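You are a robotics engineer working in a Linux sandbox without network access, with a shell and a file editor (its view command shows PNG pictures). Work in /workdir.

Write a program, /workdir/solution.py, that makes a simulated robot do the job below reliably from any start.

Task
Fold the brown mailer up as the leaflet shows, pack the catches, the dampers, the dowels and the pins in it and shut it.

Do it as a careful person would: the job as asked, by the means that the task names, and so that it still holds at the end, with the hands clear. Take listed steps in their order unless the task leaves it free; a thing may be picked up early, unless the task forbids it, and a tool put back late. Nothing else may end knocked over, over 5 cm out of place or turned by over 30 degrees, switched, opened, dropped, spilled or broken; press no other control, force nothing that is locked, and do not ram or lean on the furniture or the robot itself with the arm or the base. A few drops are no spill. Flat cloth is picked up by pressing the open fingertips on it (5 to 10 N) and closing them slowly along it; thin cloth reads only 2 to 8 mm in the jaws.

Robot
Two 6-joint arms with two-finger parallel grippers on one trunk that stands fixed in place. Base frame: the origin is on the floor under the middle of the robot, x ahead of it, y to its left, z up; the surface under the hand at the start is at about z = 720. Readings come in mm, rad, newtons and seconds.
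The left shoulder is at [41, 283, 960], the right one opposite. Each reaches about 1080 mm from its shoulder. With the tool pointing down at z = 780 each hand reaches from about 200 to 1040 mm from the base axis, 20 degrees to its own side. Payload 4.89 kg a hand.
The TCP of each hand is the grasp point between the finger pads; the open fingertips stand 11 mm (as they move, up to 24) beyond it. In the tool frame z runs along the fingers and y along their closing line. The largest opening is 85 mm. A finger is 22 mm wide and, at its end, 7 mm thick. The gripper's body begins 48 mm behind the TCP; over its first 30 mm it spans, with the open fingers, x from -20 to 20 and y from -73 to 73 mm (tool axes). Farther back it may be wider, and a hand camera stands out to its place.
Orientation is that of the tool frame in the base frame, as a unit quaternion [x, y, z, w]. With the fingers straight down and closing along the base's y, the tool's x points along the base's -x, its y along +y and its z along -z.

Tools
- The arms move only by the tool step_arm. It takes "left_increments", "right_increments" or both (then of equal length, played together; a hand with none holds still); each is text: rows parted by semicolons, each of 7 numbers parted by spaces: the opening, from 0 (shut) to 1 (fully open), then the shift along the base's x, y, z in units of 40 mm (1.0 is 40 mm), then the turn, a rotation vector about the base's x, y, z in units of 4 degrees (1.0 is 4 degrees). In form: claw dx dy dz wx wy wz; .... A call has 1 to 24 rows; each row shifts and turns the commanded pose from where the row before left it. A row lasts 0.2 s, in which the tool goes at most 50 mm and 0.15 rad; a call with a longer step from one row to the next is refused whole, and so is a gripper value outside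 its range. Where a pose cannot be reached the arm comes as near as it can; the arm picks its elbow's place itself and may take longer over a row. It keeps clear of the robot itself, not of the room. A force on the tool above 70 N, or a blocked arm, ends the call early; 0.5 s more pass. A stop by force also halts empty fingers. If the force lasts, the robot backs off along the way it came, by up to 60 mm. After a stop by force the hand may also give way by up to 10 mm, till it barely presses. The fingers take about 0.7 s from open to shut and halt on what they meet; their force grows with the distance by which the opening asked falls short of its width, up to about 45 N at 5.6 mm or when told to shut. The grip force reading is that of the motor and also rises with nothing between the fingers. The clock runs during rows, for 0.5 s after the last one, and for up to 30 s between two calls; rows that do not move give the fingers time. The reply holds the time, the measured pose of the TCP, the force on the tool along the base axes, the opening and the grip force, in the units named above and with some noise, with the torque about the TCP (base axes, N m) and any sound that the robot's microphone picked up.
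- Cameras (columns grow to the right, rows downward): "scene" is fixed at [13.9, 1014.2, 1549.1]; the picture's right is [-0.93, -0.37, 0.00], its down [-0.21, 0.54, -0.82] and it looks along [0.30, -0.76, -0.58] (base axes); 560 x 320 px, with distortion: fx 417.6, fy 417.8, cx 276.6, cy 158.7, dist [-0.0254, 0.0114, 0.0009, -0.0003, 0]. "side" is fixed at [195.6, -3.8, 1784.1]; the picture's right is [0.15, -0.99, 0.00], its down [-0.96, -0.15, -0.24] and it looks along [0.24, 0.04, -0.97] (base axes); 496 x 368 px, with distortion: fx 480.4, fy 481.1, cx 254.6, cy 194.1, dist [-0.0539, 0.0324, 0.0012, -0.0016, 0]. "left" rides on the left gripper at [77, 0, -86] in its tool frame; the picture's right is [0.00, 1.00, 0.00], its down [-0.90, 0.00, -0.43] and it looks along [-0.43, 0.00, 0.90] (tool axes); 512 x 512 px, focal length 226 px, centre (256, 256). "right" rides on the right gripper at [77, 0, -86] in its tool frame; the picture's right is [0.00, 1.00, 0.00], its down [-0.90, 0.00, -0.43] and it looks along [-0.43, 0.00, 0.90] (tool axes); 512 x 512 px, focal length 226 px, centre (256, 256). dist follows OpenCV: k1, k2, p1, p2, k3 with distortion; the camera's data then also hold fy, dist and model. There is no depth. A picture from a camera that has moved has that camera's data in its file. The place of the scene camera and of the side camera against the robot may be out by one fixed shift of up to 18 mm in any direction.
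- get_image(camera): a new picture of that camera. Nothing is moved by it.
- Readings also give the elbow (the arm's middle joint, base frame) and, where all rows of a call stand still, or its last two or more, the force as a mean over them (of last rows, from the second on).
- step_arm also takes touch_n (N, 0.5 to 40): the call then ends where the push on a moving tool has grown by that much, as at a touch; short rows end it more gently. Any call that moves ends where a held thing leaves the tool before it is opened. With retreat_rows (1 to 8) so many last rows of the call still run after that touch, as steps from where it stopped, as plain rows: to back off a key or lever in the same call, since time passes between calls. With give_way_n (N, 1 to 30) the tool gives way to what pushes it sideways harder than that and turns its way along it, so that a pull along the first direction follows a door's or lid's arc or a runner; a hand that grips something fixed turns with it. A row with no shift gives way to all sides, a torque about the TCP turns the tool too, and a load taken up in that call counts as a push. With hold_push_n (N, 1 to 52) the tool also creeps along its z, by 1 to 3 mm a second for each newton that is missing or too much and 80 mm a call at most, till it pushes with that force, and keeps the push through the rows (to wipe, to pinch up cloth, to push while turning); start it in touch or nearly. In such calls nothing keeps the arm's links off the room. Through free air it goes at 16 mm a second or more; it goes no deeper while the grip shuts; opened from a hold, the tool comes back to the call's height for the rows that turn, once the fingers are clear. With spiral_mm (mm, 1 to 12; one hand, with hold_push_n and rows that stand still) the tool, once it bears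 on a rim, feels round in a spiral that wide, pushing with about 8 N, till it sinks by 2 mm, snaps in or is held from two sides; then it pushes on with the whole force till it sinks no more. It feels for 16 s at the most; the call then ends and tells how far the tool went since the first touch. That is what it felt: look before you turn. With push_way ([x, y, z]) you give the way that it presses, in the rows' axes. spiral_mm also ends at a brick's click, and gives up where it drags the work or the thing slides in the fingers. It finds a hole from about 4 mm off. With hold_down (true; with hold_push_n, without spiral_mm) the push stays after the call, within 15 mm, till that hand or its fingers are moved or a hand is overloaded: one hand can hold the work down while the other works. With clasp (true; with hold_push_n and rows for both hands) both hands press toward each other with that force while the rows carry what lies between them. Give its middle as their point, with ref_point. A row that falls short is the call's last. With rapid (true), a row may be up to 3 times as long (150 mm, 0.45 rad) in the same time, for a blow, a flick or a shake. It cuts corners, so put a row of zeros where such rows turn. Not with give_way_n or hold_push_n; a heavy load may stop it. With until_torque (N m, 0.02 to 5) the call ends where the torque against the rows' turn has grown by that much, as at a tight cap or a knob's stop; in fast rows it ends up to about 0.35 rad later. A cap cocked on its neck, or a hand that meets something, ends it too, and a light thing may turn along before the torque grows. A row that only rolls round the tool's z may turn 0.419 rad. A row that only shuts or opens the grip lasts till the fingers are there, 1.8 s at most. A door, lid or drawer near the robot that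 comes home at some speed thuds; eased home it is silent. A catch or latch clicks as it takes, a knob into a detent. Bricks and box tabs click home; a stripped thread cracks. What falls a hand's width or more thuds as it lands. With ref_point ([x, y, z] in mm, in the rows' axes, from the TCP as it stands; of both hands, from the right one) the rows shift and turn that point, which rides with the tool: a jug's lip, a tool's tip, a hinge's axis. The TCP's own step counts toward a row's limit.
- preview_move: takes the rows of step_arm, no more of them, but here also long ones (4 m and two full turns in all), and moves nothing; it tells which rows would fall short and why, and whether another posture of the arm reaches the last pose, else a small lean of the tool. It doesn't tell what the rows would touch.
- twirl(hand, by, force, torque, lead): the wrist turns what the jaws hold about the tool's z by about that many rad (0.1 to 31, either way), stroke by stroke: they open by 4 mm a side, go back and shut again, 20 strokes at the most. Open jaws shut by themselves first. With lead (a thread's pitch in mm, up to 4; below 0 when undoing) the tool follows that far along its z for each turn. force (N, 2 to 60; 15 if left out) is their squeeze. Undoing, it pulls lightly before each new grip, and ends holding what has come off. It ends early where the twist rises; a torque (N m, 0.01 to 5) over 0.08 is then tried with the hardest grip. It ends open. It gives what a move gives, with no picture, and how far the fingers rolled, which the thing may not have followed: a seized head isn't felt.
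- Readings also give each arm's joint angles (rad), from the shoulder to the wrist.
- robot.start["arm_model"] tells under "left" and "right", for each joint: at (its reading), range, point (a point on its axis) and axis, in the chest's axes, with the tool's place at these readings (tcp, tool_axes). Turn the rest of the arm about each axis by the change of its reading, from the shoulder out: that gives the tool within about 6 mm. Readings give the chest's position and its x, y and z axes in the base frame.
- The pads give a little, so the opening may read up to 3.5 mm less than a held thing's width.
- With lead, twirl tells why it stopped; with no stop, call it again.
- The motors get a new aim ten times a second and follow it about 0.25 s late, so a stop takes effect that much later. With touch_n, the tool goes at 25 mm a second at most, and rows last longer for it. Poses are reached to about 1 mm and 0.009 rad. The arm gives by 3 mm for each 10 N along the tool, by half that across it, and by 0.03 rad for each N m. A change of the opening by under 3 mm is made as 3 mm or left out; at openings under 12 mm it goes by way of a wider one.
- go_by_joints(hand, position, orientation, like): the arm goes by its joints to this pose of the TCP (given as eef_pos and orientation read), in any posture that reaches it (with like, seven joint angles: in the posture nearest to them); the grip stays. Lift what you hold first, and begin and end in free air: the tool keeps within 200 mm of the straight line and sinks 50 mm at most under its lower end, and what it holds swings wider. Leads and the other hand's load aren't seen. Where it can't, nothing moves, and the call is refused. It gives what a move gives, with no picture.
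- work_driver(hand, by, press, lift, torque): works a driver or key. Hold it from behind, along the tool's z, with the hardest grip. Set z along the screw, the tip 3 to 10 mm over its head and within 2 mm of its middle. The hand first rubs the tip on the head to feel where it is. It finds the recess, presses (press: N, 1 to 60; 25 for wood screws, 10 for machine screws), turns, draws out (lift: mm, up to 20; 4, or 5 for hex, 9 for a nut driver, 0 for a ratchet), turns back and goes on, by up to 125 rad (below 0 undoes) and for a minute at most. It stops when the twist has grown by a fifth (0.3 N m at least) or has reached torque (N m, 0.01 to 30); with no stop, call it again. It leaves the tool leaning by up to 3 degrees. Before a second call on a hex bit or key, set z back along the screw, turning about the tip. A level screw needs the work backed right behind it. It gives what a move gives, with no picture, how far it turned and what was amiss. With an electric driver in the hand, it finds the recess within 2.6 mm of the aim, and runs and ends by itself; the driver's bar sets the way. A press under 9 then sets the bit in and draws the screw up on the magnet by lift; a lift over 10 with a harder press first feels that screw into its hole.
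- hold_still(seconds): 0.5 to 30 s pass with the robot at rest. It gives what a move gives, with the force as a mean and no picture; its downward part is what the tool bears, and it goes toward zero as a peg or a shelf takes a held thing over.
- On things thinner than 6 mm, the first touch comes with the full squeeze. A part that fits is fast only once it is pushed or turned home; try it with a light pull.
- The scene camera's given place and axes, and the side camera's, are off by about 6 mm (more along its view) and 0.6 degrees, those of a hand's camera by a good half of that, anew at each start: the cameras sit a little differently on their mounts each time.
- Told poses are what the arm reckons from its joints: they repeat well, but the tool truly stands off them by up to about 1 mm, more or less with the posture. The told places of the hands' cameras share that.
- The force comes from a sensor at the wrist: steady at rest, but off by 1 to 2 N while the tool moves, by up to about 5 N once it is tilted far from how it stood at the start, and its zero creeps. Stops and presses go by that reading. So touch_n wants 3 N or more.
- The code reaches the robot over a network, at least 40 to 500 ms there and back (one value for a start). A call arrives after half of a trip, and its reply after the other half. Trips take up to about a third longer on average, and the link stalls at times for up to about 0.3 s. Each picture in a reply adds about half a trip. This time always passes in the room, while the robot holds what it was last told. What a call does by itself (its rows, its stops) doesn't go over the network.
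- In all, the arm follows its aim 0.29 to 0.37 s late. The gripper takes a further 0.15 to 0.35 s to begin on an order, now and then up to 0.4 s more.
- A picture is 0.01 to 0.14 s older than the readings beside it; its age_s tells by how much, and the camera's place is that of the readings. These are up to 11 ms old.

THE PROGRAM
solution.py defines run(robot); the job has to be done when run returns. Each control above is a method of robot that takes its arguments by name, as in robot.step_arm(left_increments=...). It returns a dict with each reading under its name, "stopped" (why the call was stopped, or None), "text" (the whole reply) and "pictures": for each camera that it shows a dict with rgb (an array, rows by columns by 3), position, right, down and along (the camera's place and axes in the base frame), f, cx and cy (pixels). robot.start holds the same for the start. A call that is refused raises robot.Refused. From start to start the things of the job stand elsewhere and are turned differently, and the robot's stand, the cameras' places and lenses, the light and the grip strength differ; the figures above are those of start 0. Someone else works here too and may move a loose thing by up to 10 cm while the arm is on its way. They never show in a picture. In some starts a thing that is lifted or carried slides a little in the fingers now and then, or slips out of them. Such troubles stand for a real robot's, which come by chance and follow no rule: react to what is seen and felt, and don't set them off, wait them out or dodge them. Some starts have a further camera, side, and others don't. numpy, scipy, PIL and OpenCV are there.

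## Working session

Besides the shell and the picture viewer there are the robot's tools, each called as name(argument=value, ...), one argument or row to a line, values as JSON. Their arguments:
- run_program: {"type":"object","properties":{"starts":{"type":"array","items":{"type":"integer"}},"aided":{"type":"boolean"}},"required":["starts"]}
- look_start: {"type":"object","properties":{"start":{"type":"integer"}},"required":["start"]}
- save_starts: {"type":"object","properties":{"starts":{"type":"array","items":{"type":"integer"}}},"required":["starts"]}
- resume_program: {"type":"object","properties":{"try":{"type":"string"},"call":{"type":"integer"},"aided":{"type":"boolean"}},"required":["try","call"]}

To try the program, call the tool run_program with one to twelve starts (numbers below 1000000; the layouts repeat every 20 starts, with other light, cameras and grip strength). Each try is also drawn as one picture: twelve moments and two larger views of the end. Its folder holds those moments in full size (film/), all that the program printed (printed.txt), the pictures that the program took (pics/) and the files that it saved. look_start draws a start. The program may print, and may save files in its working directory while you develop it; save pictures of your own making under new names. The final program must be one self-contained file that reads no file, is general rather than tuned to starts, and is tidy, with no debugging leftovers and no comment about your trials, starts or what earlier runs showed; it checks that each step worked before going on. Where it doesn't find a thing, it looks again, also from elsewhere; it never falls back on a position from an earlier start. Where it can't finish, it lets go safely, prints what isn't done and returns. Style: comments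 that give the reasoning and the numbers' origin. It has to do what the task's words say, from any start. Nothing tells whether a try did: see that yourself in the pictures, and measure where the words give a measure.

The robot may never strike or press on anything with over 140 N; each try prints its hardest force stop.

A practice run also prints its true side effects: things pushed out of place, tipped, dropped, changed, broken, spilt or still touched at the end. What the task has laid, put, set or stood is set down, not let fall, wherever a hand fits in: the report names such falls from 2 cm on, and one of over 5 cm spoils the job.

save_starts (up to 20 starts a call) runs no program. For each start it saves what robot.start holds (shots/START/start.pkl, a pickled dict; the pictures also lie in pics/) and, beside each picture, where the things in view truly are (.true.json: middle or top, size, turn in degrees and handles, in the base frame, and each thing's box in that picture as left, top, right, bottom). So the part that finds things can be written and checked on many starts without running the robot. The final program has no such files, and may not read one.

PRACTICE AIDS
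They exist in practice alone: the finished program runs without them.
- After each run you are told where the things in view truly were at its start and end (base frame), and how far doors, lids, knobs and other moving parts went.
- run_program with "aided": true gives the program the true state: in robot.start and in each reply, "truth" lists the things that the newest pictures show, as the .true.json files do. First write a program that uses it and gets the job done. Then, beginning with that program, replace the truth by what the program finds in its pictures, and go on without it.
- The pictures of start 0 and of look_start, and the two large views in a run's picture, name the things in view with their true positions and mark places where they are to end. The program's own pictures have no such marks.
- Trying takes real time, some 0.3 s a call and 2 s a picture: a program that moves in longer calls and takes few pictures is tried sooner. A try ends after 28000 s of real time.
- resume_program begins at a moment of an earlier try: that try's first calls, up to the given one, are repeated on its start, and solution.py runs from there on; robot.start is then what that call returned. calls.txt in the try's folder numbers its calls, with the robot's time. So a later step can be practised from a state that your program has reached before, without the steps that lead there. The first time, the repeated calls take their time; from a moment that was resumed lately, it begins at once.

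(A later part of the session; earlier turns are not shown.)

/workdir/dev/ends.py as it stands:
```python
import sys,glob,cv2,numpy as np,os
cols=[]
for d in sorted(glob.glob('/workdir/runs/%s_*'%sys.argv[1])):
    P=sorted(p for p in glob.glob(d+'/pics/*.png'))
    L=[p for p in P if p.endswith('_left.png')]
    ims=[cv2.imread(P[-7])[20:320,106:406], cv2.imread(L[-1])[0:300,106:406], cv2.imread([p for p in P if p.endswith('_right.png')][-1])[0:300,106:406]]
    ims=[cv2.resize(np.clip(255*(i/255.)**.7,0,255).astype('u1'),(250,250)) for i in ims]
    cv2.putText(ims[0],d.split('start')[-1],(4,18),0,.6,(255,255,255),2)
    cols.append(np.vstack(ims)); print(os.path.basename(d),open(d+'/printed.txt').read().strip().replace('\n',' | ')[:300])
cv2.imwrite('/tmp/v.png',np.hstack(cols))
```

View /tmp/v.png

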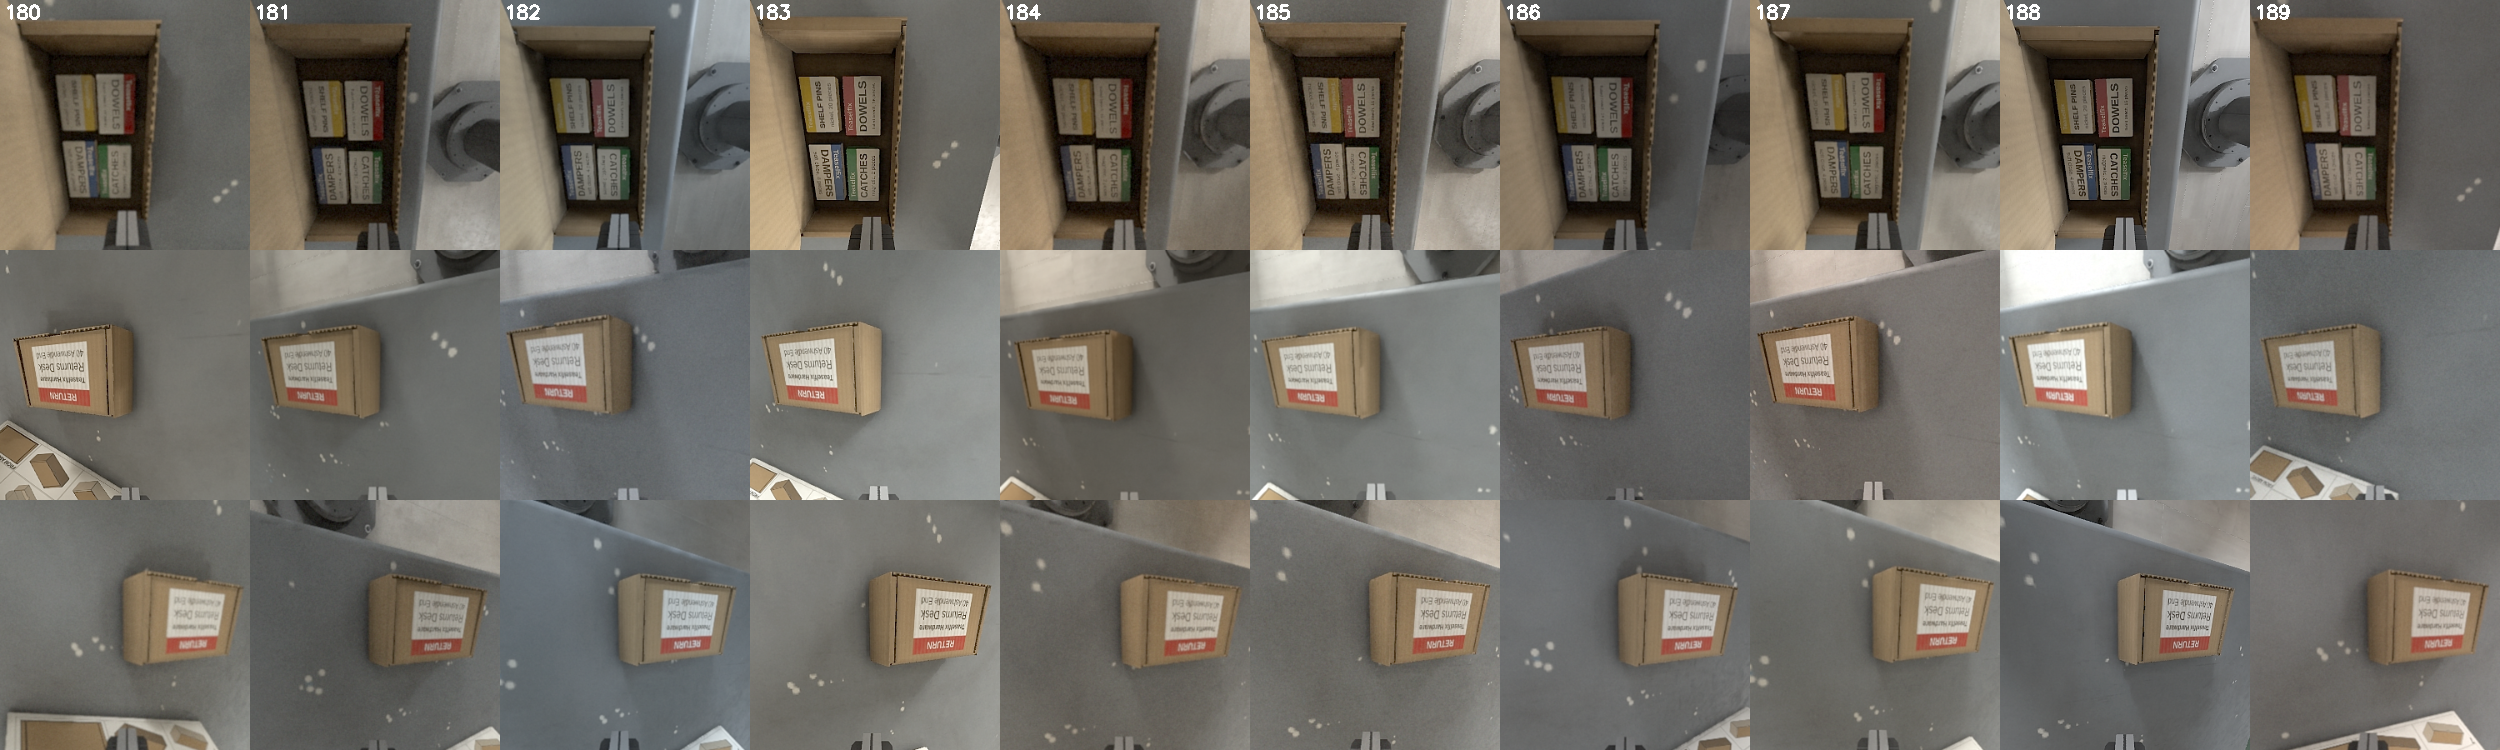

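run_program(
  starts=[210,211,212,213,214,215,216,217,218,219],
)

```text
start 210: the program ran to its end; ended at 821 s after 292 calls; force stops 0; side effects: none; picture: runs/144_start210/film.png
truly, at the start (base frame, mm): brown mailer middle [555.0, 110.0, 721.0], turned -120.0 degrees; catches middle [816.0, 227.0, 729.0], turned 131.0 degrees; brown mailer inside top [558.0, 108.0, 723.0], turned -120.0 degrees; dampers middle [476.0, 379.0, 729.0], turned 97.0 degrees; dowels middle [687.0, -183.0, 729.0], turned 16.0 degrees; pins middle [575.0, -169.0, 729.0], turned 33.0 degrees; brown mailer left inner wall middle [649.0, 272.0, 721.0], turned to 0.0 degrees (shut 90.0, open 0.0); brown mailer left wall top middle [633.0, 246.0, 721.0], turned to 0.0 degrees (shut 90.0, open 0.0); brown mailer left front ear middle [545.0, 253.0, 721.0], turned to -0.0 degrees (shut 90.0, open 0.0); brown mailer left outer wall middle [618.0, 219.0, 721.0], turned to -0.0 degrees (shut 90.0, open 0.0); brown mailer right back ear middle [564.0, -33.0, 721.0], turned to 0.0 degrees (shut 90.0, open 0.0); brown mailer right lid wing middle [641.0, -64.0, 721.0], turned to 0.0 degrees (shut 90.0, open 0.0); brown mailer right inner wall middle [461.0, -52.0, 721.0], turned to 0.0 degrees (shut 90.0, open 0.0); brown mailer right wall top middle [476.0, -26.0, 721.0], turned to 0.0 degrees (shut 90.0, open 0.0); brown mailer right outer wall middle [491.0, 1.0, 721.0], turned to -0.0 degrees (shut 90.0, open 0.0); brown mailer left back ear middle [683.0, 172.0, 721.0], turned to 0.0 degrees (shut 90.0, open 0.0)
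truly, at the end (base frame, mm): brown mailer middle [501.0, -3.0, 721.0], turned -88.0 degrees; catches middle [481.0, 32.0, 732.0], turned 93.0 degrees; brown mailer inside top [505.0, -2.0, 723.0], turned -88.0 degrees; dampers middle [522.0, 31.0, 732.0], turned 93.0 degrees; dowels middle [482.0, -44.0, 732.0], turned 92.0 degrees; pins middle [527.0, -45.0, 732.0], turned 92.0 degrees; brown mailer right wall top middle [504.0, -98.0, 777.0], turned to 89.0 degrees (shut 90.0, open 0.0); brown mailer left wall top middle [498.0, 93.0, 777.0], turned to 90.5 degrees (shut 90.0, open 0.0); brown mailer right back ear middle [534.0, -97.0, 747.0], turned to 89.5 degrees (shut 90.0, open 0.0); brown mailer left back ear middle [528.0, 93.0, 747.0], turned to 89.5 degrees (shut 90.0, open 0.0); brown mailer right outer wall middle [504.0, -101.0, 749.0], turned to 89.5 degrees (shut 90.0, open 0.0); brown mailer left outer wall middle [498.0, 96.0, 749.0], turned to 89.5 degrees (shut 90.0, open 0.0); brown mailer right lid wing middle [504.0, -88.0, 755.0], turned to 94.0 degrees (shut 90.0, open 0.0); brown mailer left lid wing middle [499.0, 84.0, 755.0], turned to 92.1 degrees (shut 90.0, open 0.0); brown mailer right inner wall middle [504.0, -94.0, 750.0], turned to 90.2 degrees (shut 90.0, open 0.0); brown mailer left inner wall middle [499.0, 89.0, 749.0], turned to 88.8 degrees (shut 90.0, open 0.0)
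truly, parts that move: brown mailer left inner wall turns from 90 (shut) to 0 (open) degrees: 0 at the start, 0 to 108.9 on the way, 88.8 at the end; brown mailer left wall top turns from 90 (shut) to 0 (open) degrees: 0 at the start, 0 to 98.9 on the way, 90.5 at the end; brown mailer left front ear turns from 90 (shut) to 0 (open) degrees: -0 at the start, -0.2 to 167.9 on the way, 89.5 at the end; brown mailer left outer wall turns from 90 (shut) to 0 (open) degrees: -0 at the start, -0.3 to 90.5 on the way, 89.5 at the end; brown mailer right back ear turns from 90 (shut) to 0 (open) degrees: 0 at the start, -0.2 to 161.7 on the way, 89.5 at the end; brown mailer right lid wing turns from 90 (shut) to 0 (open) degrees: 0 at the start, 0 to 172 on the way, 94 at the end; brown mailer right inner wall turns from 90 (shut) to 0 (open) degrees: 0 at the start, 0 to 107.1 on the way, 90.2 at the end; brown mailer right wall top turns from 90 (shut) to 0 (open) degrees: 0 at the start, 0 to 98.8 on the way, 89 at the end
The mailer is folded, packed and shut.

start 211: the program ran to its end; ended at 818 s after 281 calls; force stops 0; side effects: none; picture: runs/144_start211/film.png
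truly, at the start (base frame, mm): brown mailer middle [598.0, 119.0, 721.0], turned -126.0 degrees; catches middle [508.0, 366.0, 729.0], turned -99.0 degrees; brown mailer inside top [601.0, 117.0, 723.0], turned -126.0 degrees; dampers middle [618.0, 402.0, 729.0], turned -135.0 degrees; dowels middle [493.0, -136.0, 729.0], turned 93.0 degrees; pins middle [561.0, -262.0, 729.0], turned 94.0 degrees; brown mailer right back ear middle [593.0, -24.0, 721.0], turned to 0.0 degrees (shut 90.0, open 0.0); brown mailer right lid wing middle [666.0, -63.0, 721.0], turned to 0.0 degrees (shut 90.0, open 0.0); brown mailer right inner wall middle [488.0, -32.0, 721.0], turned to 0.0 degrees (shut 90.0, open 0.0); brown mailer right wall top middle [506.0, -7.0, 721.0], turned to 0.0 degrees (shut 90.0, open 0.0); brown mailer right outer wall middle [524.0, 17.0, 721.0], turned to -0.0 degrees (shut 90.0, open 0.0); brown mailer lid middle [728.0, 24.0, 721.0], turned to -0.0 degrees (shut 90.0, open 0.0); brown mailer back wall middle [664.0, 71.0, 721.0], turned to -0.0 degrees (shut 90.0, open 0.0); brown mailer left inner wall middle [708.0, 271.0, 721.0], turned to 0.0 degrees (shut 90.0, open 0.0); brown mailer tuck flap middle [790.0, -21.0, 721.0], turned to -0.0 degrees (shut 90.0, open 0.0); brown mailer left front ear middle [603.0, 262.0, 721.0], turned to -0.0 degrees (shut 90.0, open 0.0)
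truly, at the end (base frame, mm): brown mailer middle [552.0, -1.0, 721.0], turned -89.0 degrees; catches middle [535.0, 32.0, 732.0], turned -89.0 degrees; brown mailer inside top [556.0, -1.0, 723.0], turned -89.0 degrees; dampers middle [575.0, 31.0, 732.0], turned -89.0 degrees; dowels middle [533.0, -42.0, 732.0], turned 90.0 degrees; pins middle [576.0, -43.0, 732.0], turned 90.0 degrees; brown mailer left wall top middle [552.0, 94.0, 777.0], turned to 87.5 degrees (shut 90.0, open 0.0); brown mailer right wall top middle [553.0, -96.0, 777.0], turned to 85.7 degrees (shut 90.0, open 0.0); brown mailer left back ear middle [581.0, 94.0, 747.0], turned to 89.5 degrees (shut 90.0, open 0.0); brown mailer right back ear middle [583.0, -96.0, 747.0], turned to 89.5 degrees (shut 90.0, open 0.0); brown mailer left outer wall middle [552.0, 98.0, 749.0], turned to 89.5 degrees (shut 90.0, open 0.0); brown mailer right outer wall middle [553.0, -100.0, 749.0], turned to 89.5 degrees (shut 90.0, open 0.0); brown mailer left lid wing middle [552.0, 84.0, 755.0], turned to 94.8 degrees (shut 90.0, open 0.0); brown mailer right lid wing middle [553.0, -88.0, 755.0], turned to 91.1 degrees (shut 90.0, open 0.0); brown mailer left inner wall middle [552.0, 90.0, 750.0], turned to 91.8 degrees (shut 90.0, open 0.0); brown mailer right inner wall middle [553.0, -92.0, 750.0], turned to 93.6 degrees (shut 90.0, open 0.0)
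truly, parts that move: brown mailer right back ear turns from 90 (shut) to 0 (open) degrees: 0 at the start, -0.1 to 161.2 on the way, 89.5 at the end; brown mailer right lid wing turns from 90 (shut) to 0 (open) degrees: 0 at the start, 0 to 172 on the way, 91.1 at the end; brown mailer right inner wall turns from 90 (shut) to 0 (open) degrees: 0 at the start, 0 to 110.1 on the way, 93.6 at the end; brown mailer right wall top turns from 90 (shut) to 0 (open) degrees: 0 at the start, 0 to 99 on the way, 85.7 at the end; brown mailer right outer wall turns from 90 (shut) to 0 (open) degrees: -0 at the start, -0.5 to 90.5 on the way, 89.5 at the end; brown mailer lid turns from 90 (shut) to 0 (open) degrees: -0 at the start, -1.5 to 90.4 on the way, 90.4 at the end; brown mailer back wall turns from 90 (shut) to 0 (open) degrees: -0 at the start, -0 to 134.9 on the way, 91.4 at the end; brown mailer left inner wall turns from 90 (shut) to 0 (open) degrees: 0 at the start, 0 to 110.5 on the way, 91.8 at the end
The mailer is folded, packed and shut.

start 212: the program ran to its end; ended at 780 s after 280 calls; force stops 0; side effects: none; picture: runs/144_start212/film.png
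truly, at the start (base frame, mm): brown mailer middle [611.0, -15.0, 721.0], turned -150.0 degrees; catches middle [594.0, 239.0, 729.0], turned -106.0 degrees; brown mailer inside top [613.0, -19.0, 723.0], turned -150.0 degrees; dampers middle [602.0, 359.0, 729.0], turned 73.0 degrees; dowels middle [710.0, -419.0, 729.0], turned -111.0 degrees; pins middle [501.0, -247.0, 729.0], turned 111.0 degrees; brown mailer right lid wing middle [599.0, -209.0, 721.0], turned to 0.0 degrees (shut 90.0, open 0.0); brown mailer right back ear middle [548.0, -143.0, 721.0], turned to 0.0 degrees (shut 90.0, open 0.0); brown mailer right inner wall middle [449.0, -108.0, 721.0], turned to 0.0 degrees (shut 90.0, open 0.0); brown mailer right wall top middle [475.0, -93.0, 721.0], turned to 0.0 degrees (shut 90.0, open 0.0); brown mailer left front ear middle [675.0, 113.0, 721.0], turned to -0.0 degrees (shut 90.0, open 0.0); brown mailer right outer wall middle [502.0, -78.0, 721.0], turned to -0.0 degrees (shut 90.0, open 0.0); brown mailer front wall middle [571.0, 55.0, 721.0], turned to 0.0 degrees (shut 90.0, open 0.0); brown mailer lid middle [691.0, -155.0, 721.0], turned to -0.0 degrees (shut 90.0, open 0.0); brown mailer back wall middle [652.0, -86.0, 721.0], turned to -0.0 degrees (shut 90.0, open 0.0); brown mailer left outer wall middle [721.0, 47.0, 721.0], turned to -0.0 degrees (shut 90.0, open 0.0)
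truly, at the end (base frame, mm): brown mailer middle [555.0, 0.0, 721.0], turned -90.0 degrees; catches middle [537.0, 35.0, 732.0], turned -90.0 degrees; brown mailer inside top [559.0, 0.0, 723.0], turned -90.0 degrees; dampers middle [577.0, 34.0, 732.0], turned 90.0 degrees; dowels middle [537.0, -41.0, 732.0], turned -89.0 degrees; pins middle [577.0, -42.0, 732.0], turned 90.0 degrees; brown mailer right wall top middle [555.0, -95.0, 777.0], turned to 86.8 degrees (shut 90.0, open 0.0); brown mailer left wall top middle [555.0, 95.0, 777.0], turned to 86.9 degrees (shut 90.0, open 0.0); brown mailer right back ear middle [585.0, -95.0, 747.0], turned to 89.5 degrees (shut 90.0, open 0.0); brown mailer left back ear middle [585.0, 95.0, 747.0], turned to 89.5 degrees (shut 90.0, open 0.0); brown mailer right outer wall middle [555.0, -98.0, 749.0], turned to 89.5 degrees (shut 90.0, open 0.0); brown mailer left outer wall middle [555.0, 99.0, 749.0], turned to 89.5 degrees (shut 90.0, open 0.0); brown mailer right lid wing middle [555.0, -86.0, 756.0], turned to 93.3 degrees (shut 90.0, open 0.0); brown mailer left lid wing middle [555.0, 87.0, 756.0], turned to 91.6 degrees (shut 90.0, open 0.0); brown mailer right inner wall middle [555.0, -91.0, 750.0], turned to 92.5 degrees (shut 90.0, open 0.0); brown mailer left inner wall middle [555.0, 92.0, 750.0], turned to 92.4 degrees (shut 90.0, open 0.0)
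truly, parts that move: brown mailer right lid wing turns from 90 (shut) to 0 (open) degrees: 0 at the start, 0 to 172 on the way, 93.3 at the end; brown mailer right back ear turns from 90 (shut) to 0 (open) degrees: 0 at the start, -0.1 to 162.5 on the way, 89.5 at the end; brown mailer right inner wall turns from 90 (shut) to 0 (open) degrees: 0 at the start, 0 to 109.6 on the way, 92.5 at the end; brown mailer right wall top turns from 90 (shut) to 0 (open) degrees: 0 at the start, 0 to 99.2 on the way, 86.8 at the end; brown mailer left front ear turns from 90 (shut) to 0 (open) degrees: -0 at the start, -0.3 to 165.6 on the way, 89.5 at the end; brown mailer right outer wall turns from 90 (shut) to 0 (open) degrees: -0 at the start, -0.4 to 90.5 on the way, 89.5 at the end; brown mailer front wall turns from 90 (shut) to 0 (open) degrees: 0 at the start, -0.3 to 94.2 on the way, 89.1 at the end; brown mailer lid turns from 90 (shut) to 0 (open) degrees: -0 at the start, -1.4 to 89.7 on the way, 89.7 at the end
The mailer is folded, packed and shut.

start 213: the program ran to its end; ended at 793 s after 288 calls; force stops 0; side effects: none; picture: runs/144_start213/film.png
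truly, at the start (base frame, mm): brown mailer middle [580.0, 91.0, 721.0], turned -87.0 degrees; catches middle [541.0, 448.0, 729.0], turned 121.0 degrees; brown mailer inside top [584.0, 91.0, 723.0], turned -87.0 degrees; dampers middle [685.0, 297.0, 729.0], turned 63.0 degrees; dowels middle [486.0, -141.0, 729.0], turned 131.0 degrees; pins middle [677.0, -207.0, 729.0], turned 136.0 degrees; brown mailer left inner wall middle [571.0, 278.0, 721.0], turned to 0.0 degrees (shut 90.0, open 0.0); brown mailer left wall top middle [573.0, 248.0, 721.0], turned to 0.0 degrees (shut 90.0, open 0.0); brown mailer right inner wall middle [589.0, -96.0, 721.0], turned to 0.0 degrees (shut 90.0, open 0.0); brown mailer left outer wall middle [574.0, 217.0, 721.0], turned to -0.0 degrees (shut 90.0, open 0.0); brown mailer left back ear middle [655.0, 213.0, 721.0], turned to 0.0 degrees (shut 90.0, open 0.0); brown mailer right wall top middle [588.0, -66.0, 721.0], turned to 0.0 degrees (shut 90.0, open 0.0); brown mailer right outer wall middle [586.0, -35.0, 721.0], turned to -0.0 degrees (shut 90.0, open 0.0); brown mailer right front ear middle [506.0, -31.0, 721.0], turned to -0.0 degrees (shut 90.0, open 0.0); brown mailer left front ear middle [495.0, 206.0, 721.0], turned to -0.0 degrees (shut 90.0, open 0.0); brown mailer left lid wing middle [737.0, 206.0, 721.0], turned to 0.0 degrees (shut 90.0, open 0.0)
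truly, at the end (base frame, mm): brown mailer middle [497.0, -3.0, 721.0], turned -89.0 degrees; catches middle [477.0, 33.0, 732.0], turned 91.0 degrees; brown mailer inside top [501.0, -3.0, 723.0], turned -89.0 degrees; dampers middle [518.0, 32.0, 732.0], turned 92.0 degrees; dowels middle [478.0, -44.0, 732.0], turned 90.0 degrees; pins middle [521.0, -45.0, 732.0], turned 91.0 degrees; brown mailer left wall top middle [495.0, 93.0, 776.0], turned to 90.8 degrees (shut 90.0, open 0.0); brown mailer right wall top middle [499.0, -98.0, 777.0], turned to 88.0 degrees (shut 90.0, open 0.0); brown mailer left back ear middle [525.0, 93.0, 747.0], turned to 89.5 degrees (shut 90.0, open 0.0); brown mailer left outer wall middle [495.0, 96.0, 749.0], turned to 89.5 degrees (shut 90.0, open 0.0); brown mailer right back ear middle [528.0, -97.0, 747.0], turned to 89.5 degrees (shut 90.0, open 0.0); brown mailer left lid wing middle [496.0, 84.0, 754.0], turned to 92.1 degrees (shut 90.0, open 0.0); brown mailer left inner wall middle [495.0, 89.0, 749.0], turned to 88.5 degrees (shut 90.0, open 0.0); brown mailer right outer wall middle [499.0, -101.0, 749.0], turned to 89.5 degrees (shut 90.0, open 0.0); brown mailer right lid wing middle [499.0, -88.0, 754.0], turned to 93.4 degrees (shut 90.0, open 0.0); brown mailer right inner wall middle [498.0, -94.0, 750.0], turned to 91.2 degrees (shut 90.0, open 0.0)
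truly, parts that move: brown mailer left inner wall turns from 90 (shut) to 0 (open) degrees: 0 at the start, 0 to 105.5 on the way, 88.5 at the end; brown mailer left wall top turns from 90 (shut) to 0 (open) degrees: 0 at the start, 0 to 98.9 on the way, 90.8 at the end; brown mailer right inner wall turns from 90 (shut) to 0 (open) degrees: 0 at the start, 0 to 110 on the way, 91.2 at the end; brown mailer left outer wall turns from 90 (shut) to 0 (open) degrees: -0 at the start, -0.3 to 90.5 on the way, 89.5 at the end; brown mailer left back ear turns from 90 (shut) to 0 (open) degrees: 0 at the start, 0 to 159.9 on the way, 89.5 at the end; brown mailer right wall top turns from 90 (shut) to 0 (open) degrees: 0 at the start, 0 to 99.3 on the way, 88 at the end; brown mailer right outer wall turns from 90 (shut) to 0 (open) degrees: -0 at the start, -0.3 to 90.5 on the way, 89.5 at the end; brown mailer right front ear turns from 90 (shut) to 0 (open) degrees: -0 at the start, -0.4 to 164.6 on the way, 89.5 at the end
The mailer is folded, packed and shut.

start 214: the program ran to its end; ended at 792 s after 293 calls; force stops 0; side effects: none; picture: runs/144_start214/film.png
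truly, at the start (base frame, mm): brown mailer middle [490.0, 51.0, 721.0], turned 32.0 degrees; catches middle [653.0, 255.0, 729.0], turned -97.0 degrees; brown mailer inside top [488.0, 55.0, 723.0], turned 32.0 degrees; dampers middle [553.0, 400.0, 729.0], turned 102.0 degrees; dowels middle [391.0, -332.0, 729.0], turned -75.0 degrees; pins middle [543.0, -248.0, 729.0], turned -6.0 degrees; brown mailer right inner wall middle [649.0, 150.0, 721.0], turned to 0.0 degrees (shut 90.0, open 0.0); brown mailer right back ear middle [549.0, 182.0, 721.0], turned to 0.0 degrees (shut 90.0, open 0.0); brown mailer right lid wing middle [496.0, 245.0, 721.0], turned to 0.0 degrees (shut 90.0, open 0.0); brown mailer right wall top middle [624.0, 134.0, 721.0], turned to 0.0 degrees (shut 90.0, open 0.0); brown mailer right outer wall middle [597.0, 117.0, 721.0], turned to -0.0 degrees (shut 90.0, open 0.0); brown mailer left front ear middle [432.0, -79.0, 721.0], turned to -0.0 degrees (shut 90.0, open 0.0); brown mailer front wall middle [533.0, -18.0, 721.0], turned to 0.0 degrees (shut 90.0, open 0.0); mailer leaflet middle [844.0, -23.0, 853.0], turned -90.0 degrees; brown mailer right front ear middle [633.0, 45.0, 721.0], turned to -0.0 degrees (shut 90.0, open 0.0); brown mailer lid middle [405.0, 188.0, 721.0], turned to -0.0 degrees (shut 90.0, open 0.0)
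truly, at the end (base frame, mm): brown mailer middle [489.0, -1.0, 721.0], turned -89.0 degrees; catches middle [470.0, 34.0, 732.0], turned -88.0 degrees; brown mailer inside top [493.0, 0.0, 723.0], turned -89.0 degrees; dampers middle [512.0, 33.0, 732.0], turned 91.0 degrees; dowels middle [473.0, -42.0, 732.0], turned -88.0 degrees; pins middle [515.0, -43.0, 732.0], turned -89.0 degrees; brown mailer right wall top middle [491.0, -96.0, 777.0], turned to 88.6 degrees (shut 90.0, open 0.0); brown mailer left wall top middle [487.0, 95.0, 777.0], turned to 88.4 degrees (shut 90.0, open 0.0); brown mailer right back ear middle [521.0, -95.0, 747.0], turned to 89.5 degrees (shut 90.0, open 0.0); brown mailer left back ear middle [517.0, 95.0, 747.0], turned to 89.5 degrees (shut 90.0, open 0.0); brown mailer right outer wall middle [491.0, -99.0, 749.0], turned to 89.5 degrees (shut 90.0, open 0.0); brown mailer left outer wall middle [487.0, 98.0, 749.0], turned to 89.5 degrees (shut 90.0, open 0.0); brown mailer right lid wing middle [491.0, -87.0, 755.0], turned to 92.8 degrees (shut 90.0, open 0.0); brown mailer right inner wall middle [491.0, -92.0, 750.0], turned to 90.7 degrees (shut 90.0, open 0.0); brown mailer left lid wing middle [487.0, 86.0, 755.0], turned to 92.2 degrees (shut 90.0, open 0.0); brown mailer left inner wall middle [487.0, 91.0, 750.0], turned to 90.9 degrees (shut 90.0, open 0.0)
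truly, parts that move: brown mailer right inner wall turns from 90 (shut) to 0 (open) degrees: 0 at the start, 0 to 108.9 on the way, 90.7 at the end; brown mailer right back ear turns from 90 (shut) to 0 (open) degrees: 0 at the start, -0.3 to 161.2 on the way, 89.5 at the end; brown mailer right lid wing turns from 90 (shut) to 0 (open) degrees: 0 at the start, 0 to 172 on the way, 92.8 at the end; brown mailer right wall top turns from 90 (shut) to 0 (open) degrees: 0 at the start, 0 to 99.3 on the way, 88.6 at the end; brown mailer right outer wall turns from 90 (shut) to 0 (open) degrees: -0 at the start, -0.8 to 90.5 on the way, 89.5 at the end; brown mailer left front ear turns from 90 (shut) to 0 (open) degrees: -0 at the start, -0.2 to 163.9 on the way, 89.5 at the end; brown mailer front wall turns from 90 (shut) to 0 (open) degrees: 0 at the start, -0.8 to 109.5 on the way, 89.1 at the end; brown mailer right front ear turns from 90 (shut) to 0 (open) degrees: -0 at the start, -0.2 to 165.5 on the way, 89.5 at the end
The mailer is folded, packed and shut.

start 215: the program ran to its end; ended at 938 s after 295 calls; force stops 0; side effects: none; picture: runs/144_start215/film.png
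truly, at the start (base frame, mm): brown mailer middle [435.0, 15.0, 721.0], turned -97.0 degrees; catches middle [494.0, 334.0, 729.0], turned -6.0 degrees; brown mailer inside top [439.0, 14.0, 723.0], turned -97.0 degrees; dampers middle [599.0, 290.0, 729.0], turned 107.0 degrees; dowels middle [502.0, -266.0, 729.0], turned 2.0 degrees; pins middle [390.0, -317.0, 729.0], turned -91.0 degrees; brown mailer left lid wing middle [609.0, 101.0, 721.0], turned to 0.0 degrees (shut 90.0, open 0.0); brown mailer left back ear middle [529.0, 123.0, 721.0], turned to 0.0 degrees (shut 90.0, open 0.0); brown mailer left inner wall middle [457.0, 200.0, 721.0], turned to 0.0 degrees (shut 90.0, open 0.0); brown mailer left wall top middle [454.0, 170.0, 721.0], turned to 0.0 degrees (shut 90.0, open 0.0); brown mailer right back ear middle [500.0, -113.0, 721.0], turned to 0.0 degrees (shut 90.0, open 0.0); brown mailer right lid wing middle [583.0, -111.0, 721.0], turned to 0.0 degrees (shut 90.0, open 0.0); brown mailer left outer wall middle [450.0, 140.0, 721.0], turned to -0.0 degrees (shut 90.0, open 0.0); mailer leaflet middle [822.0, 32.0, 853.0], turned -80.0 degrees; brown mailer right wall top middle [416.0, -141.0, 721.0], turned to 0.0 degrees (shut 90.0, open 0.0); brown mailer right inner wall middle [412.0, -171.0, 721.0], turned to 0.0 degrees (shut 90.0, open 0.0)
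truly, at the end (base frame, mm): brown mailer middle [484.0, 0.0, 721.0], turned -88.0 degrees; catches middle [466.0, 33.0, 732.0], turned -88.0 degrees; brown mailer inside top [488.0, 0.0, 723.0], turned -88.0 degrees; dampers middle [506.0, 32.0, 732.0], turned 91.0 degrees; dowels middle [466.0, -43.0, 732.0], turned 92.0 degrees; pins middle [509.0, -43.0, 732.0], turned -88.0 degrees; brown mailer right wall top middle [486.0, -96.0, 777.0], turned to 88.0 degrees (shut 90.0, open 0.0); brown mailer left wall top middle [481.0, 95.0, 776.0], turned to 91.0 degrees (shut 90.0, open 0.0); brown mailer right back ear middle [516.0, -95.0, 747.0], turned to 89.5 degrees (shut 90.0, open 0.0); brown mailer left back ear middle [511.0, 95.0, 747.0], turned to 89.5 degrees (shut 90.0, open 0.0); brown mailer right outer wall middle [487.0, -99.0, 749.0], turned to 89.5 degrees (shut 90.0, open 0.0); brown mailer right lid wing middle [486.0, -87.0, 755.0], turned to 91.3 degrees (shut 90.0, open 0.0); brown mailer left outer wall middle [481.0, 98.0, 749.0], turned to 89.5 degrees (shut 90.0, open 0.0); brown mailer right inner wall middle [486.0, -92.0, 750.0], turned to 91.2 degrees (shut 90.0, open 0.0); brown mailer left lid wing middle [481.0, 85.0, 755.0], turned to 94.8 degrees (shut 90.0, open 0.0); brown mailer left inner wall middle [481.0, 91.0, 749.0], turned to 88.3 degrees (shut 90.0, open 0.0)
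truly, parts that move: brown mailer left lid wing turns from 90 (shut) to 0 (open) degrees: 0 at the start, 0 to 169.3 on the way, 94.8 at the end; brown mailer left back ear turns from 90 (shut) to 0 (open) degrees: 0 at the start, 0 to 161.8 on the way, 89.5 at the end; brown mailer left inner wall turns from 90 (shut) to 0 (open) degrees: 0 at the start, 0 to 107.6 on the way, 88.3 at the end; brown mailer left wall top turns from 90 (shut) to 0 (open) degrees: 0 at the start, 0 to 98 on the way, 91 at the end; brown mailer right back ear turns from 90 (shut) to 0 (open) degrees: 0 at the start, -0.2 to 161.7 on the way, 89.5 at the end; brown mailer right lid wing turns from 90 (shut) to 0 (open) degrees: 0 at the start, 0 to 172 on the way, 91.3 at the end; brown mailer left outer wall turns from 90 (shut) to 0 (open) degrees: -0 at the start, -0.2 to 90.5 on the way, 89.5 at the end; brown mailer right wall top turns from 90 (shut) to 0 (open) degrees: 0 at the start, 0 to 99.6 on the way, 88 at the end
The mailer is folded, packed and shut.

start 216: the program ran to its end; ended at 781 s after 281 calls; force stops 0; side effects: none; picture: runs/144_start216/film.png
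truly, at the start (base frame, mm): brown mailer middle [559.0, 11.0, 721.0], turned -37.0 degrees; catches middle [546.0, 341.0, 729.0], turned -102.0 degrees; brown mailer inside top [561.0, 14.0, 723.0], turned -37.0 degrees; dampers middle [450.0, 293.0, 729.0], turned 59.0 degrees; dowels middle [597.0, -386.0, 729.0], turned 50.0 degrees; pins middle [458.0, -285.0, 729.0], turned 98.0 degrees; brown mailer tuck flap middle [701.0, 201.0, 721.0], turned to -0.0 degrees (shut 90.0, open 0.0); brown mailer right inner wall middle [708.0, -102.0, 721.0], turned to 0.0 degrees (shut 90.0, open 0.0); brown mailer left lid wing middle [571.0, 205.0, 721.0], turned to 0.0 degrees (shut 90.0, open 0.0); brown mailer right front ear middle [605.0, -125.0, 721.0], turned to -0.0 degrees (shut 90.0, open 0.0); brown mailer right wall top middle [684.0, -84.0, 721.0], turned to 0.0 degrees (shut 90.0, open 0.0); brown mailer lid middle [656.0, 140.0, 721.0], turned to -0.0 degrees (shut 90.0, open 0.0); brown mailer right outer wall middle [659.0, -65.0, 721.0], turned to -0.0 degrees (shut 90.0, open 0.0); mailer leaflet middle [932.0, -45.0, 853.0], turned -102.0 degrees; brown mailer right lid wing middle [742.0, 76.0, 721.0], turned to 0.0 degrees (shut 90.0, open 0.0); brown mailer left back ear middle [512.0, 146.0, 721.0], turned to 0.0 degrees (shut 90.0, open 0.0)
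truly, at the end (base frame, mm): brown mailer middle [502.0, 5.0, 721.0], turned -90.0 degrees; catches middle [482.0, 39.0, 732.0], turned -90.0 degrees; brown mailer inside top [506.0, 5.0, 723.0], turned -90.0 degrees; dampers middle [523.0, 38.0, 732.0], turned 90.0 degrees; dowels middle [483.0, -35.0, 732.0], turned 90.0 degrees; pins middle [525.0, -37.0, 732.0], turned 90.0 degrees; brown mailer right wall top middle [502.0, -90.0, 777.0], turned to 86.9 degrees (shut 90.0, open 0.0); brown mailer left wall top middle [501.0, 100.0, 777.0], turned to 89.0 degrees (shut 90.0, open 0.0); brown mailer right back ear middle [532.0, -90.0, 747.0], turned to 89.5 degrees (shut 90.0, open 0.0); brown mailer left back ear middle [531.0, 101.0, 747.0], turned to 89.5 degrees (shut 90.0, open 0.0); brown mailer right outer wall middle [502.0, -93.0, 749.0], turned to 89.5 degrees (shut 90.0, open 0.0); brown mailer left outer wall middle [501.0, 104.0, 749.0], turned to 89.5 degrees (shut 90.0, open 0.0); brown mailer right lid wing middle [502.0, -80.0, 755.0], turned to 96.0 degrees (shut 90.0, open 0.0); brown mailer right inner wall middle [502.0, -86.0, 750.0], turned to 92.4 degrees (shut 90.0, open 0.0); brown mailer left lid wing middle [501.0, 91.0, 755.0], turned to 92.9 degrees (shut 90.0, open 0.0); brown mailer left inner wall middle [501.0, 97.0, 750.0], turned to 90.3 degrees (shut 90.0, open 0.0)
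truly, parts that move: brown mailer tuck flap turns from 90 (shut) to 0 (open) degrees: -0 at the start, -1.8 to 112.6 on the way, 89.1 at the end; brown mailer right inner wall turns from 90 (shut) to 0 (open) degrees: 0 at the start, 0 to 108.4 on the way, 92.4 at the end; brown mailer left lid wing turns from 90 (shut) to 0 (open) degrees: 0 at the start, 0 to 170.5 on the way, 92.9 at the end; brown mailer right front ear turns from 90 (shut) to 0 (open) degrees: -0 at the start, -0.2 to 167 on the way, 89.5 at the end; brown mailer right wall top turns from 90 (shut) to 0 (open) degrees: 0 at the start, 0 to 99.3 on the way, 86.9 at the end; brown mailer lid turns from 90 (shut) to 0 (open) degrees: -0 at the start, -1.8 to 90.4 on the way, 90.4 at the end; brown mailer right outer wall turns from 90 (shut) to 0 (open) degrees: -0 at the start, -0.9 to 90.5 on the way, 89.5 at the end; brown mailer right lid wing turns from 90 (shut) to 0 (open) degrees: 0 at the start, 0 to 172 on the way, 96 at the end
The mailer is folded, packed and shut.

start 217: the program ran to its end; ended at 791 s after 278 calls; force stops 0; side effects: none; picture: runs/144_start217/film.png
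truly, at the start (base frame, mm): brown mailer middle [491.0, -11.0, 721.0], turned -71.0 degrees; catches middle [522.0, 333.0, 729.0], turned -180.0 degrees; brown mailer inside top [495.0, -9.0, 723.0], turned -71.0 degrees; dampers middle [439.0, 423.0, 729.0], turned -17.0 degrees; dowels middle [385.0, -286.0, 729.0], turned 106.0 degrees; pins middle [616.0, -251.0, 729.0], turned 153.0 degrees; brown mailer left lid wing middle [609.0, 144.0, 721.0], turned to 0.0 degrees (shut 90.0, open 0.0); brown mailer tuck flap middle [716.0, 68.0, 721.0], turned to -0.0 degrees (shut 90.0, open 0.0); brown mailer right inner wall middle [553.0, -187.0, 721.0], turned to 0.0 degrees (shut 90.0, open 0.0); mailer leaflet middle [862.0, 30.0, 853.0], turned -90.0 degrees; brown mailer left back ear middle [528.0, 128.0, 721.0], turned to 0.0 degrees (shut 90.0, open 0.0); brown mailer right wall top middle [543.0, -159.0, 721.0], turned to 0.0 degrees (shut 90.0, open 0.0); brown mailer lid middle [644.0, 43.0, 721.0], turned to -0.0 degrees (shut 90.0, open 0.0); brown mailer right back ear middle [606.0, -96.0, 721.0], turned to 0.0 degrees (shut 90.0, open 0.0); brown mailer right lid wing middle [680.0, -58.0, 721.0], turned to 0.0 degrees (shut 90.0, open 0.0); brown mailer right outer wall middle [533.0, -130.0, 721.0], turned to -0.0 degrees (shut 90.0, open 0.0)
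truly, at the end (base frame, mm): brown mailer middle [483.0, 3.0, 721.0], turned -90.0 degrees; catches middle [465.0, 37.0, 732.0], turned -89.0 degrees; brown mailer inside top [487.0, 3.0, 723.0], turned -90.0 degrees; dampers middle [506.0, 37.0, 732.0], turned -89.0 degrees; dowels middle [465.0, -38.0, 732.0], turned 90.0 degrees; pins middle [509.0, -39.0, 732.0], turned 91.0 degrees; brown mailer right wall top middle [484.0, -92.0, 777.0], turned to 87.7 degrees (shut 90.0, open 0.0); brown mailer left wall top middle [482.0, 98.0, 776.0], turned to 91.1 degrees (shut 90.0, open 0.0); brown mailer right back ear middle [513.0, -92.0, 747.0], turned to 89.5 degrees (shut 90.0, open 0.0); brown mailer left back ear middle [512.0, 98.0, 747.0], turned to 89.5 degrees (shut 90.0, open 0.0); brown mailer right outer wall middle [484.0, -96.0, 749.0], turned to 89.5 degrees (shut 90.0, open 0.0); brown mailer left outer wall middle [482.0, 101.0, 749.0], turned to 89.5 degrees (shut 90.0, open 0.0); brown mailer right lid wing middle [484.0, -83.0, 755.0], turned to 92.4 degrees (shut 90.0, open 0.0); brown mailer left lid wing middle [482.0, 88.0, 755.0], turned to 93.7 degrees (shut 90.0, open 0.0); brown mailer right inner wall middle [484.0, -89.0, 750.0], turned to 91.5 degrees (shut 90.0, open 0.0); brown mailer left inner wall middle [482.0, 94.0, 749.0], turned to 88.1 degrees (shut 90.0, open 0.0)
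truly, parts that move: brown mailer left lid wing turns from 90 (shut) to 0 (open) degrees: 0 at the start, 0 to 169.3 on the way, 93.7 at the end; brown mailer tuck flap turns from 90 (shut) to 0 (open) degrees: -0 at the start, -1.5 to 111 on the way, 89.2 at the end; brown mailer right inner wall turns from 90 (shut) to 0 (open) degrees: 0 at the start, 0 to 109.5 on the way, 91.5 at the end; brown mailer left back ear turns from 90 (shut) to 0 (open) degrees: 0 at the start, 0 to 163.6 on the way, 89.5 at the end; brown mailer right wall top turns from 90 (shut) to 0 (open) degrees: 0 at the start, 0 to 98.3 on the way, 87.7 at the end; brown mailer lid turns from 90 (shut) to 0 (open) degrees: -0 at the start, -1.8 to 90.3 on the way, 90.3 at the end; brown mailer right back ear turns from 90 (shut) to 0 (open) degrees: 0 at the start, -0.2 to 163.2 on the way, 89.5 at the end; brown mailer right lid wing turns from 90 (shut) to 0 (open) degrees: 0 at the start, 0 to 172 on the way, 92.4 at the end
The mailer is folded, packed and shut.

start 218: the program ran to its end; ended at 738 s after 271 calls; force stops 0; side effects: none; picture: runs/144_start218/film.png
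truly, at the start (base frame, mm): brown mailer middle [569.0, -86.0, 721.0], turned -62.0 degrees; catches middle [635.0, 340.0, 729.0], turned -1.0 degrees; brown mailer inside top [573.0, -84.0, 723.0], turned -62.0 degrees; dampers middle [503.0, 265.0, 729.0], turned -18.0 degrees; dowels middle [680.0, -351.0, 729.0], turned -172.0 degrees; pins middle [519.0, -343.0, 729.0], turned 161.0 degrees; brown mailer right front ear middle [553.0, -228.0, 721.0], turned to -0.0 degrees (shut 90.0, open 0.0); brown mailer right outer wall middle [628.0, -198.0, 721.0], turned to -0.0 degrees (shut 90.0, open 0.0); brown mailer right wall top middle [642.0, -225.0, 721.0], turned to 0.0 degrees (shut 90.0, open 0.0); brown mailer right inner wall middle [656.0, -252.0, 721.0], turned to 0.0 degrees (shut 90.0, open 0.0); brown mailer front wall middle [497.0, -124.0, 721.0], turned to 0.0 degrees (shut 90.0, open 0.0); brown mailer right back ear middle [695.0, -154.0, 721.0], turned to 0.0 degrees (shut 90.0, open 0.0); brown mailer left inner wall middle [483.0, 80.0, 721.0], turned to 0.0 degrees (shut 90.0, open 0.0); brown mailer back wall middle [642.0, -48.0, 721.0], turned to -0.0 degrees (shut 90.0, open 0.0); brown mailer left wall top middle [497.0, 53.0, 721.0], turned to 0.0 degrees (shut 90.0, open 0.0); brown mailer left back ear middle [585.0, 56.0, 721.0], turned to 0.0 degrees (shut 90.0, open 0.0)
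truly, at the end (base frame, mm): brown mailer middle [552.0, -4.0, 721.0], turned -89.0 degrees; brown mailer inside top [556.0, -3.0, 723.0], turned -89.0 degrees; dowels middle [535.0, -46.0, 732.0], turned -89.0 degrees; pins middle [576.0, -47.0, 732.0], turned 91.0 degrees; brown mailer right wall top middle [553.0, -99.0, 777.0], turned to 86.6 degrees (shut 90.0, open 0.0); brown mailer left wall top middle [550.0, 92.0, 777.0], turned to 89.6 degrees (shut 90.0, open 0.0); brown mailer right back ear middle [583.0, -98.0, 747.0], turned to 89.5 degrees (shut 90.0, open 0.0); brown mailer left back ear middle [580.0, 92.0, 747.0], turned to 89.5 degrees (shut 90.0, open 0.0); brown mailer right outer wall middle [553.0, -102.0, 749.0], turned to 89.5 degrees (shut 90.0, open 0.0); brown mailer left outer wall middle [550.0, 95.0, 749.0], turned to 89.5 degrees (shut 90.0, open 0.0); brown mailer right lid wing middle [553.0, -90.0, 755.0], turned to 92.5 degrees (shut 90.0, open 0.0); brown mailer left lid wing middle [550.0, 82.0, 755.0], turned to 93.8 degrees (shut 90.0, open 0.0); brown mailer right inner wall middle [553.0, -95.0, 750.0], turned to 92.6 degrees (shut 90.0, open 0.0); brown mailer left inner wall middle [550.0, 88.0, 750.0], turned to 89.6 degrees (shut 90.0, open 0.0); brown mailer right front ear middle [523.0, -99.0, 748.0], turned to 89.5 degrees (shut 90.0, open 0.0); brown mailer left front ear middle [519.0, 91.0, 748.0], turned to 89.5 degrees (shut 90.0, open 0.0)
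truly, parts that move: brown mailer right front ear turns from 90 (shut) to 0 (open) degrees: -0 at the start, -0.6 to 164.2 on the way, 89.5 at the end; brown mailer right outer wall turns from 90 (shut) to 0 (open) degrees: -0 at the start, -0.5 to 90.5 on the way, 89.5 at the end; brown mailer right wall top turns from 90 (shut) to 0 (open) degrees: 0 at the start, 0 to 99 on the way, 86.6 at the end; brown mailer right inner wall turns from 90 (shut) to 0 (open) degrees: 0 at the start, 0 to 110.3 on the way, 92.6 at the end; brown mailer front wall turns from 90 (shut) to 0 (open) degrees: 0 at the start, -0.8 to 94.3 on the way, 89.2 at the end; brown mailer right back ear turns from 90 (shut) to 0 (open) degrees: 0 at the start, -0.1 to 160.9 on the way, 89.5 at the end; brown mailer left inner wall turns from 90 (shut) to 0 (open) degrees: 0 at the start, 0 to 110.1 on the way, 89.6 at the end; brown mailer back wall turns from 90 (shut) to 0 (open) degrees: -0 at the start, -0 to 134.6 on the way, 91.2 at the end
The mailer is folded, packed and shut.

start 219: the program ran to its end; ended at 825 s after 313 calls; force stops 0; side effects: none; picture: runs/144_start219/film.png
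truly, at the start (base frame, mm): brown mailer middle [472.0, -94.0, 721.0], turned 20.0 degrees; catches middle [391.0, 368.0, 729.0], turned -116.0 degrees; brown mailer inside top [471.0, -90.0, 723.0], turned 20.0 degrees; dampers middle [525.0, 344.0, 729.0], turned -27.0 degrees; dowels middle [534.0, -358.0, 729.0], turned 105.0 degrees; pins middle [357.0, -382.0, 729.0], turned 144.0 degrees; brown mailer front wall middle [500.0, -170.0, 721.0], turned to 0.0 degrees (shut 90.0, open 0.0); brown mailer right front ear middle [611.0, -129.0, 721.0], turned to -0.0 degrees (shut 90.0, open 0.0); brown mailer left front ear middle [388.0, -210.0, 721.0], turned to -0.0 degrees (shut 90.0, open 0.0); brown mailer right lid wing middle [517.0, 95.0, 721.0], turned to 0.0 degrees (shut 90.0, open 0.0); brown mailer right outer wall middle [590.0, -51.0, 721.0], turned to -0.0 degrees (shut 90.0, open 0.0); mailer leaflet middle [799.0, 10.0, 853.0], turned -90.0 degrees; brown mailer right wall top middle [619.0, -40.0, 721.0], turned to 0.0 degrees (shut 90.0, open 0.0); brown mailer right inner wall middle [648.0, -30.0, 721.0], turned to 0.0 degrees (shut 90.0, open 0.0); brown mailer right back ear middle [556.0, 22.0, 721.0], turned to 0.0 degrees (shut 90.0, open 0.0); brown mailer left outer wall middle [354.0, -137.0, 721.0], turned to -0.0 degrees (shut 90.0, open 0.0)
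truly, at the end (base frame, mm): brown mailer middle [486.0, 3.0, 721.0], turned -89.0 degrees; catches middle [467.0, 37.0, 732.0], turned -89.0 degrees; brown mailer inside top [490.0, 3.0, 723.0], turned -89.0 degrees; dampers middle [510.0, 37.0, 732.0], turned -89.0 degrees; dowels middle [468.0, -38.0, 732.0], turned 92.0 degrees; pins middle [509.0, -40.0, 732.0], turned 92.0 degrees; brown mailer right wall top middle [488.0, -92.0, 777.0], turned to 88.8 degrees (shut 90.0, open 0.0); brown mailer left wall top middle [484.0, 98.0, 776.0], turned to 92.8 degrees (shut 90.0, open 0.0); brown mailer right back ear middle [518.0, -91.0, 747.0], turned to 89.5 degrees (shut 90.0, open 0.0); brown mailer left back ear middle [514.0, 99.0, 747.0], turned to 89.5 degrees (shut 90.0, open 0.0); brown mailer right outer wall middle [488.0, -96.0, 749.0], turned to 89.5 degrees (shut 90.0, open 0.0); brown mailer left outer wall middle [484.0, 102.0, 749.0], turned to 89.5 degrees (shut 90.0, open 0.0); brown mailer right lid wing middle [488.0, -83.0, 755.0], turned to 92.6 degrees (shut 90.0, open 0.0); brown mailer right inner wall middle [488.0, -88.0, 750.0], turned to 90.5 degrees (shut 90.0, open 0.0); brown mailer left lid wing middle [484.0, 89.0, 755.0], turned to 92.3 degrees (shut 90.0, open 0.0); brown mailer left inner wall middle [484.0, 94.0, 749.0], turned to 86.4 degrees (shut 90.0, open 0.0)
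truly, parts that move: brown mailer front wall turns from 90 (shut) to 0 (open) degrees: 0 at the start, -0.4 to 93.9 on the way, 89.1 at the end; brown mailer right front ear turns from 90 (shut) to 0 (open) degrees: -0 at the start, -0.3 to 164 on the way, 89.5 at the end; brown mailer left front ear turns from 90 (shut) to 0 (open) degrees: -0 at the start, -0.3 to 165.4 on the way, 89.5 at the end; brown mailer right lid wing turns from 90 (shut) to 0 (open) degrees: 0 at the start, 0 to 172 on the way, 92.6 at the end; brown mailer right outer wall turns from 90 (shut) to 0 (open) degrees: -0 at the start, -0.3 to 90.5 on the way, 89.5 at the end; brown mailer right wall top turns from 90 (shut) to 0 (open) degrees: 0 at the start, 0 to 97.8 on the way, 88.8 at the end; brown mailer right inner wall turns from 90 (shut) to 0 (open) degrees: 0 at the start, 0 to 110 on the way, 90.5 at the end; brown mailer right back ear turns from 90 (shut) to 0 (open) degrees: 0 at the start, -0.1 to 161.5 on the way, 89.5 at the end
packing the pins: lost the pins
The mailer is folded, packed and shut.
```

```bash
cd /workdir; cmp solution.py dev/final_143.py && echo same; rm -f /tmp/v.png; python3 dev/ends.py 144; grep -nE "open\(|pickle|truth|imwrite|np\.load|start [0-9]|run [0-9]" solution.py; python3 -m pyflakes solution.py 2>&1 | head
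```

```text
same
144_start210 The mailer is folded, packed and shut.
144_start211 The mailer is folded, packed and shut.
144_start212 The mailer is folded, packed and shut.
144_start213 The mailer is folded, packed and shut.
144_start214 The mailer is folded, packed and shut.
144_start215 The mailer is folded, packed and shut.
144_start216 The mailer is folded, packed and shut.
144_start217 The mailer is folded, packed and shut.
144_start218 The mailer is folded, packed and shut.
144_start219 packing the pins: lost the pins | The mailer is folded, packed and shut.
python3.13: No module named pyflakes
```

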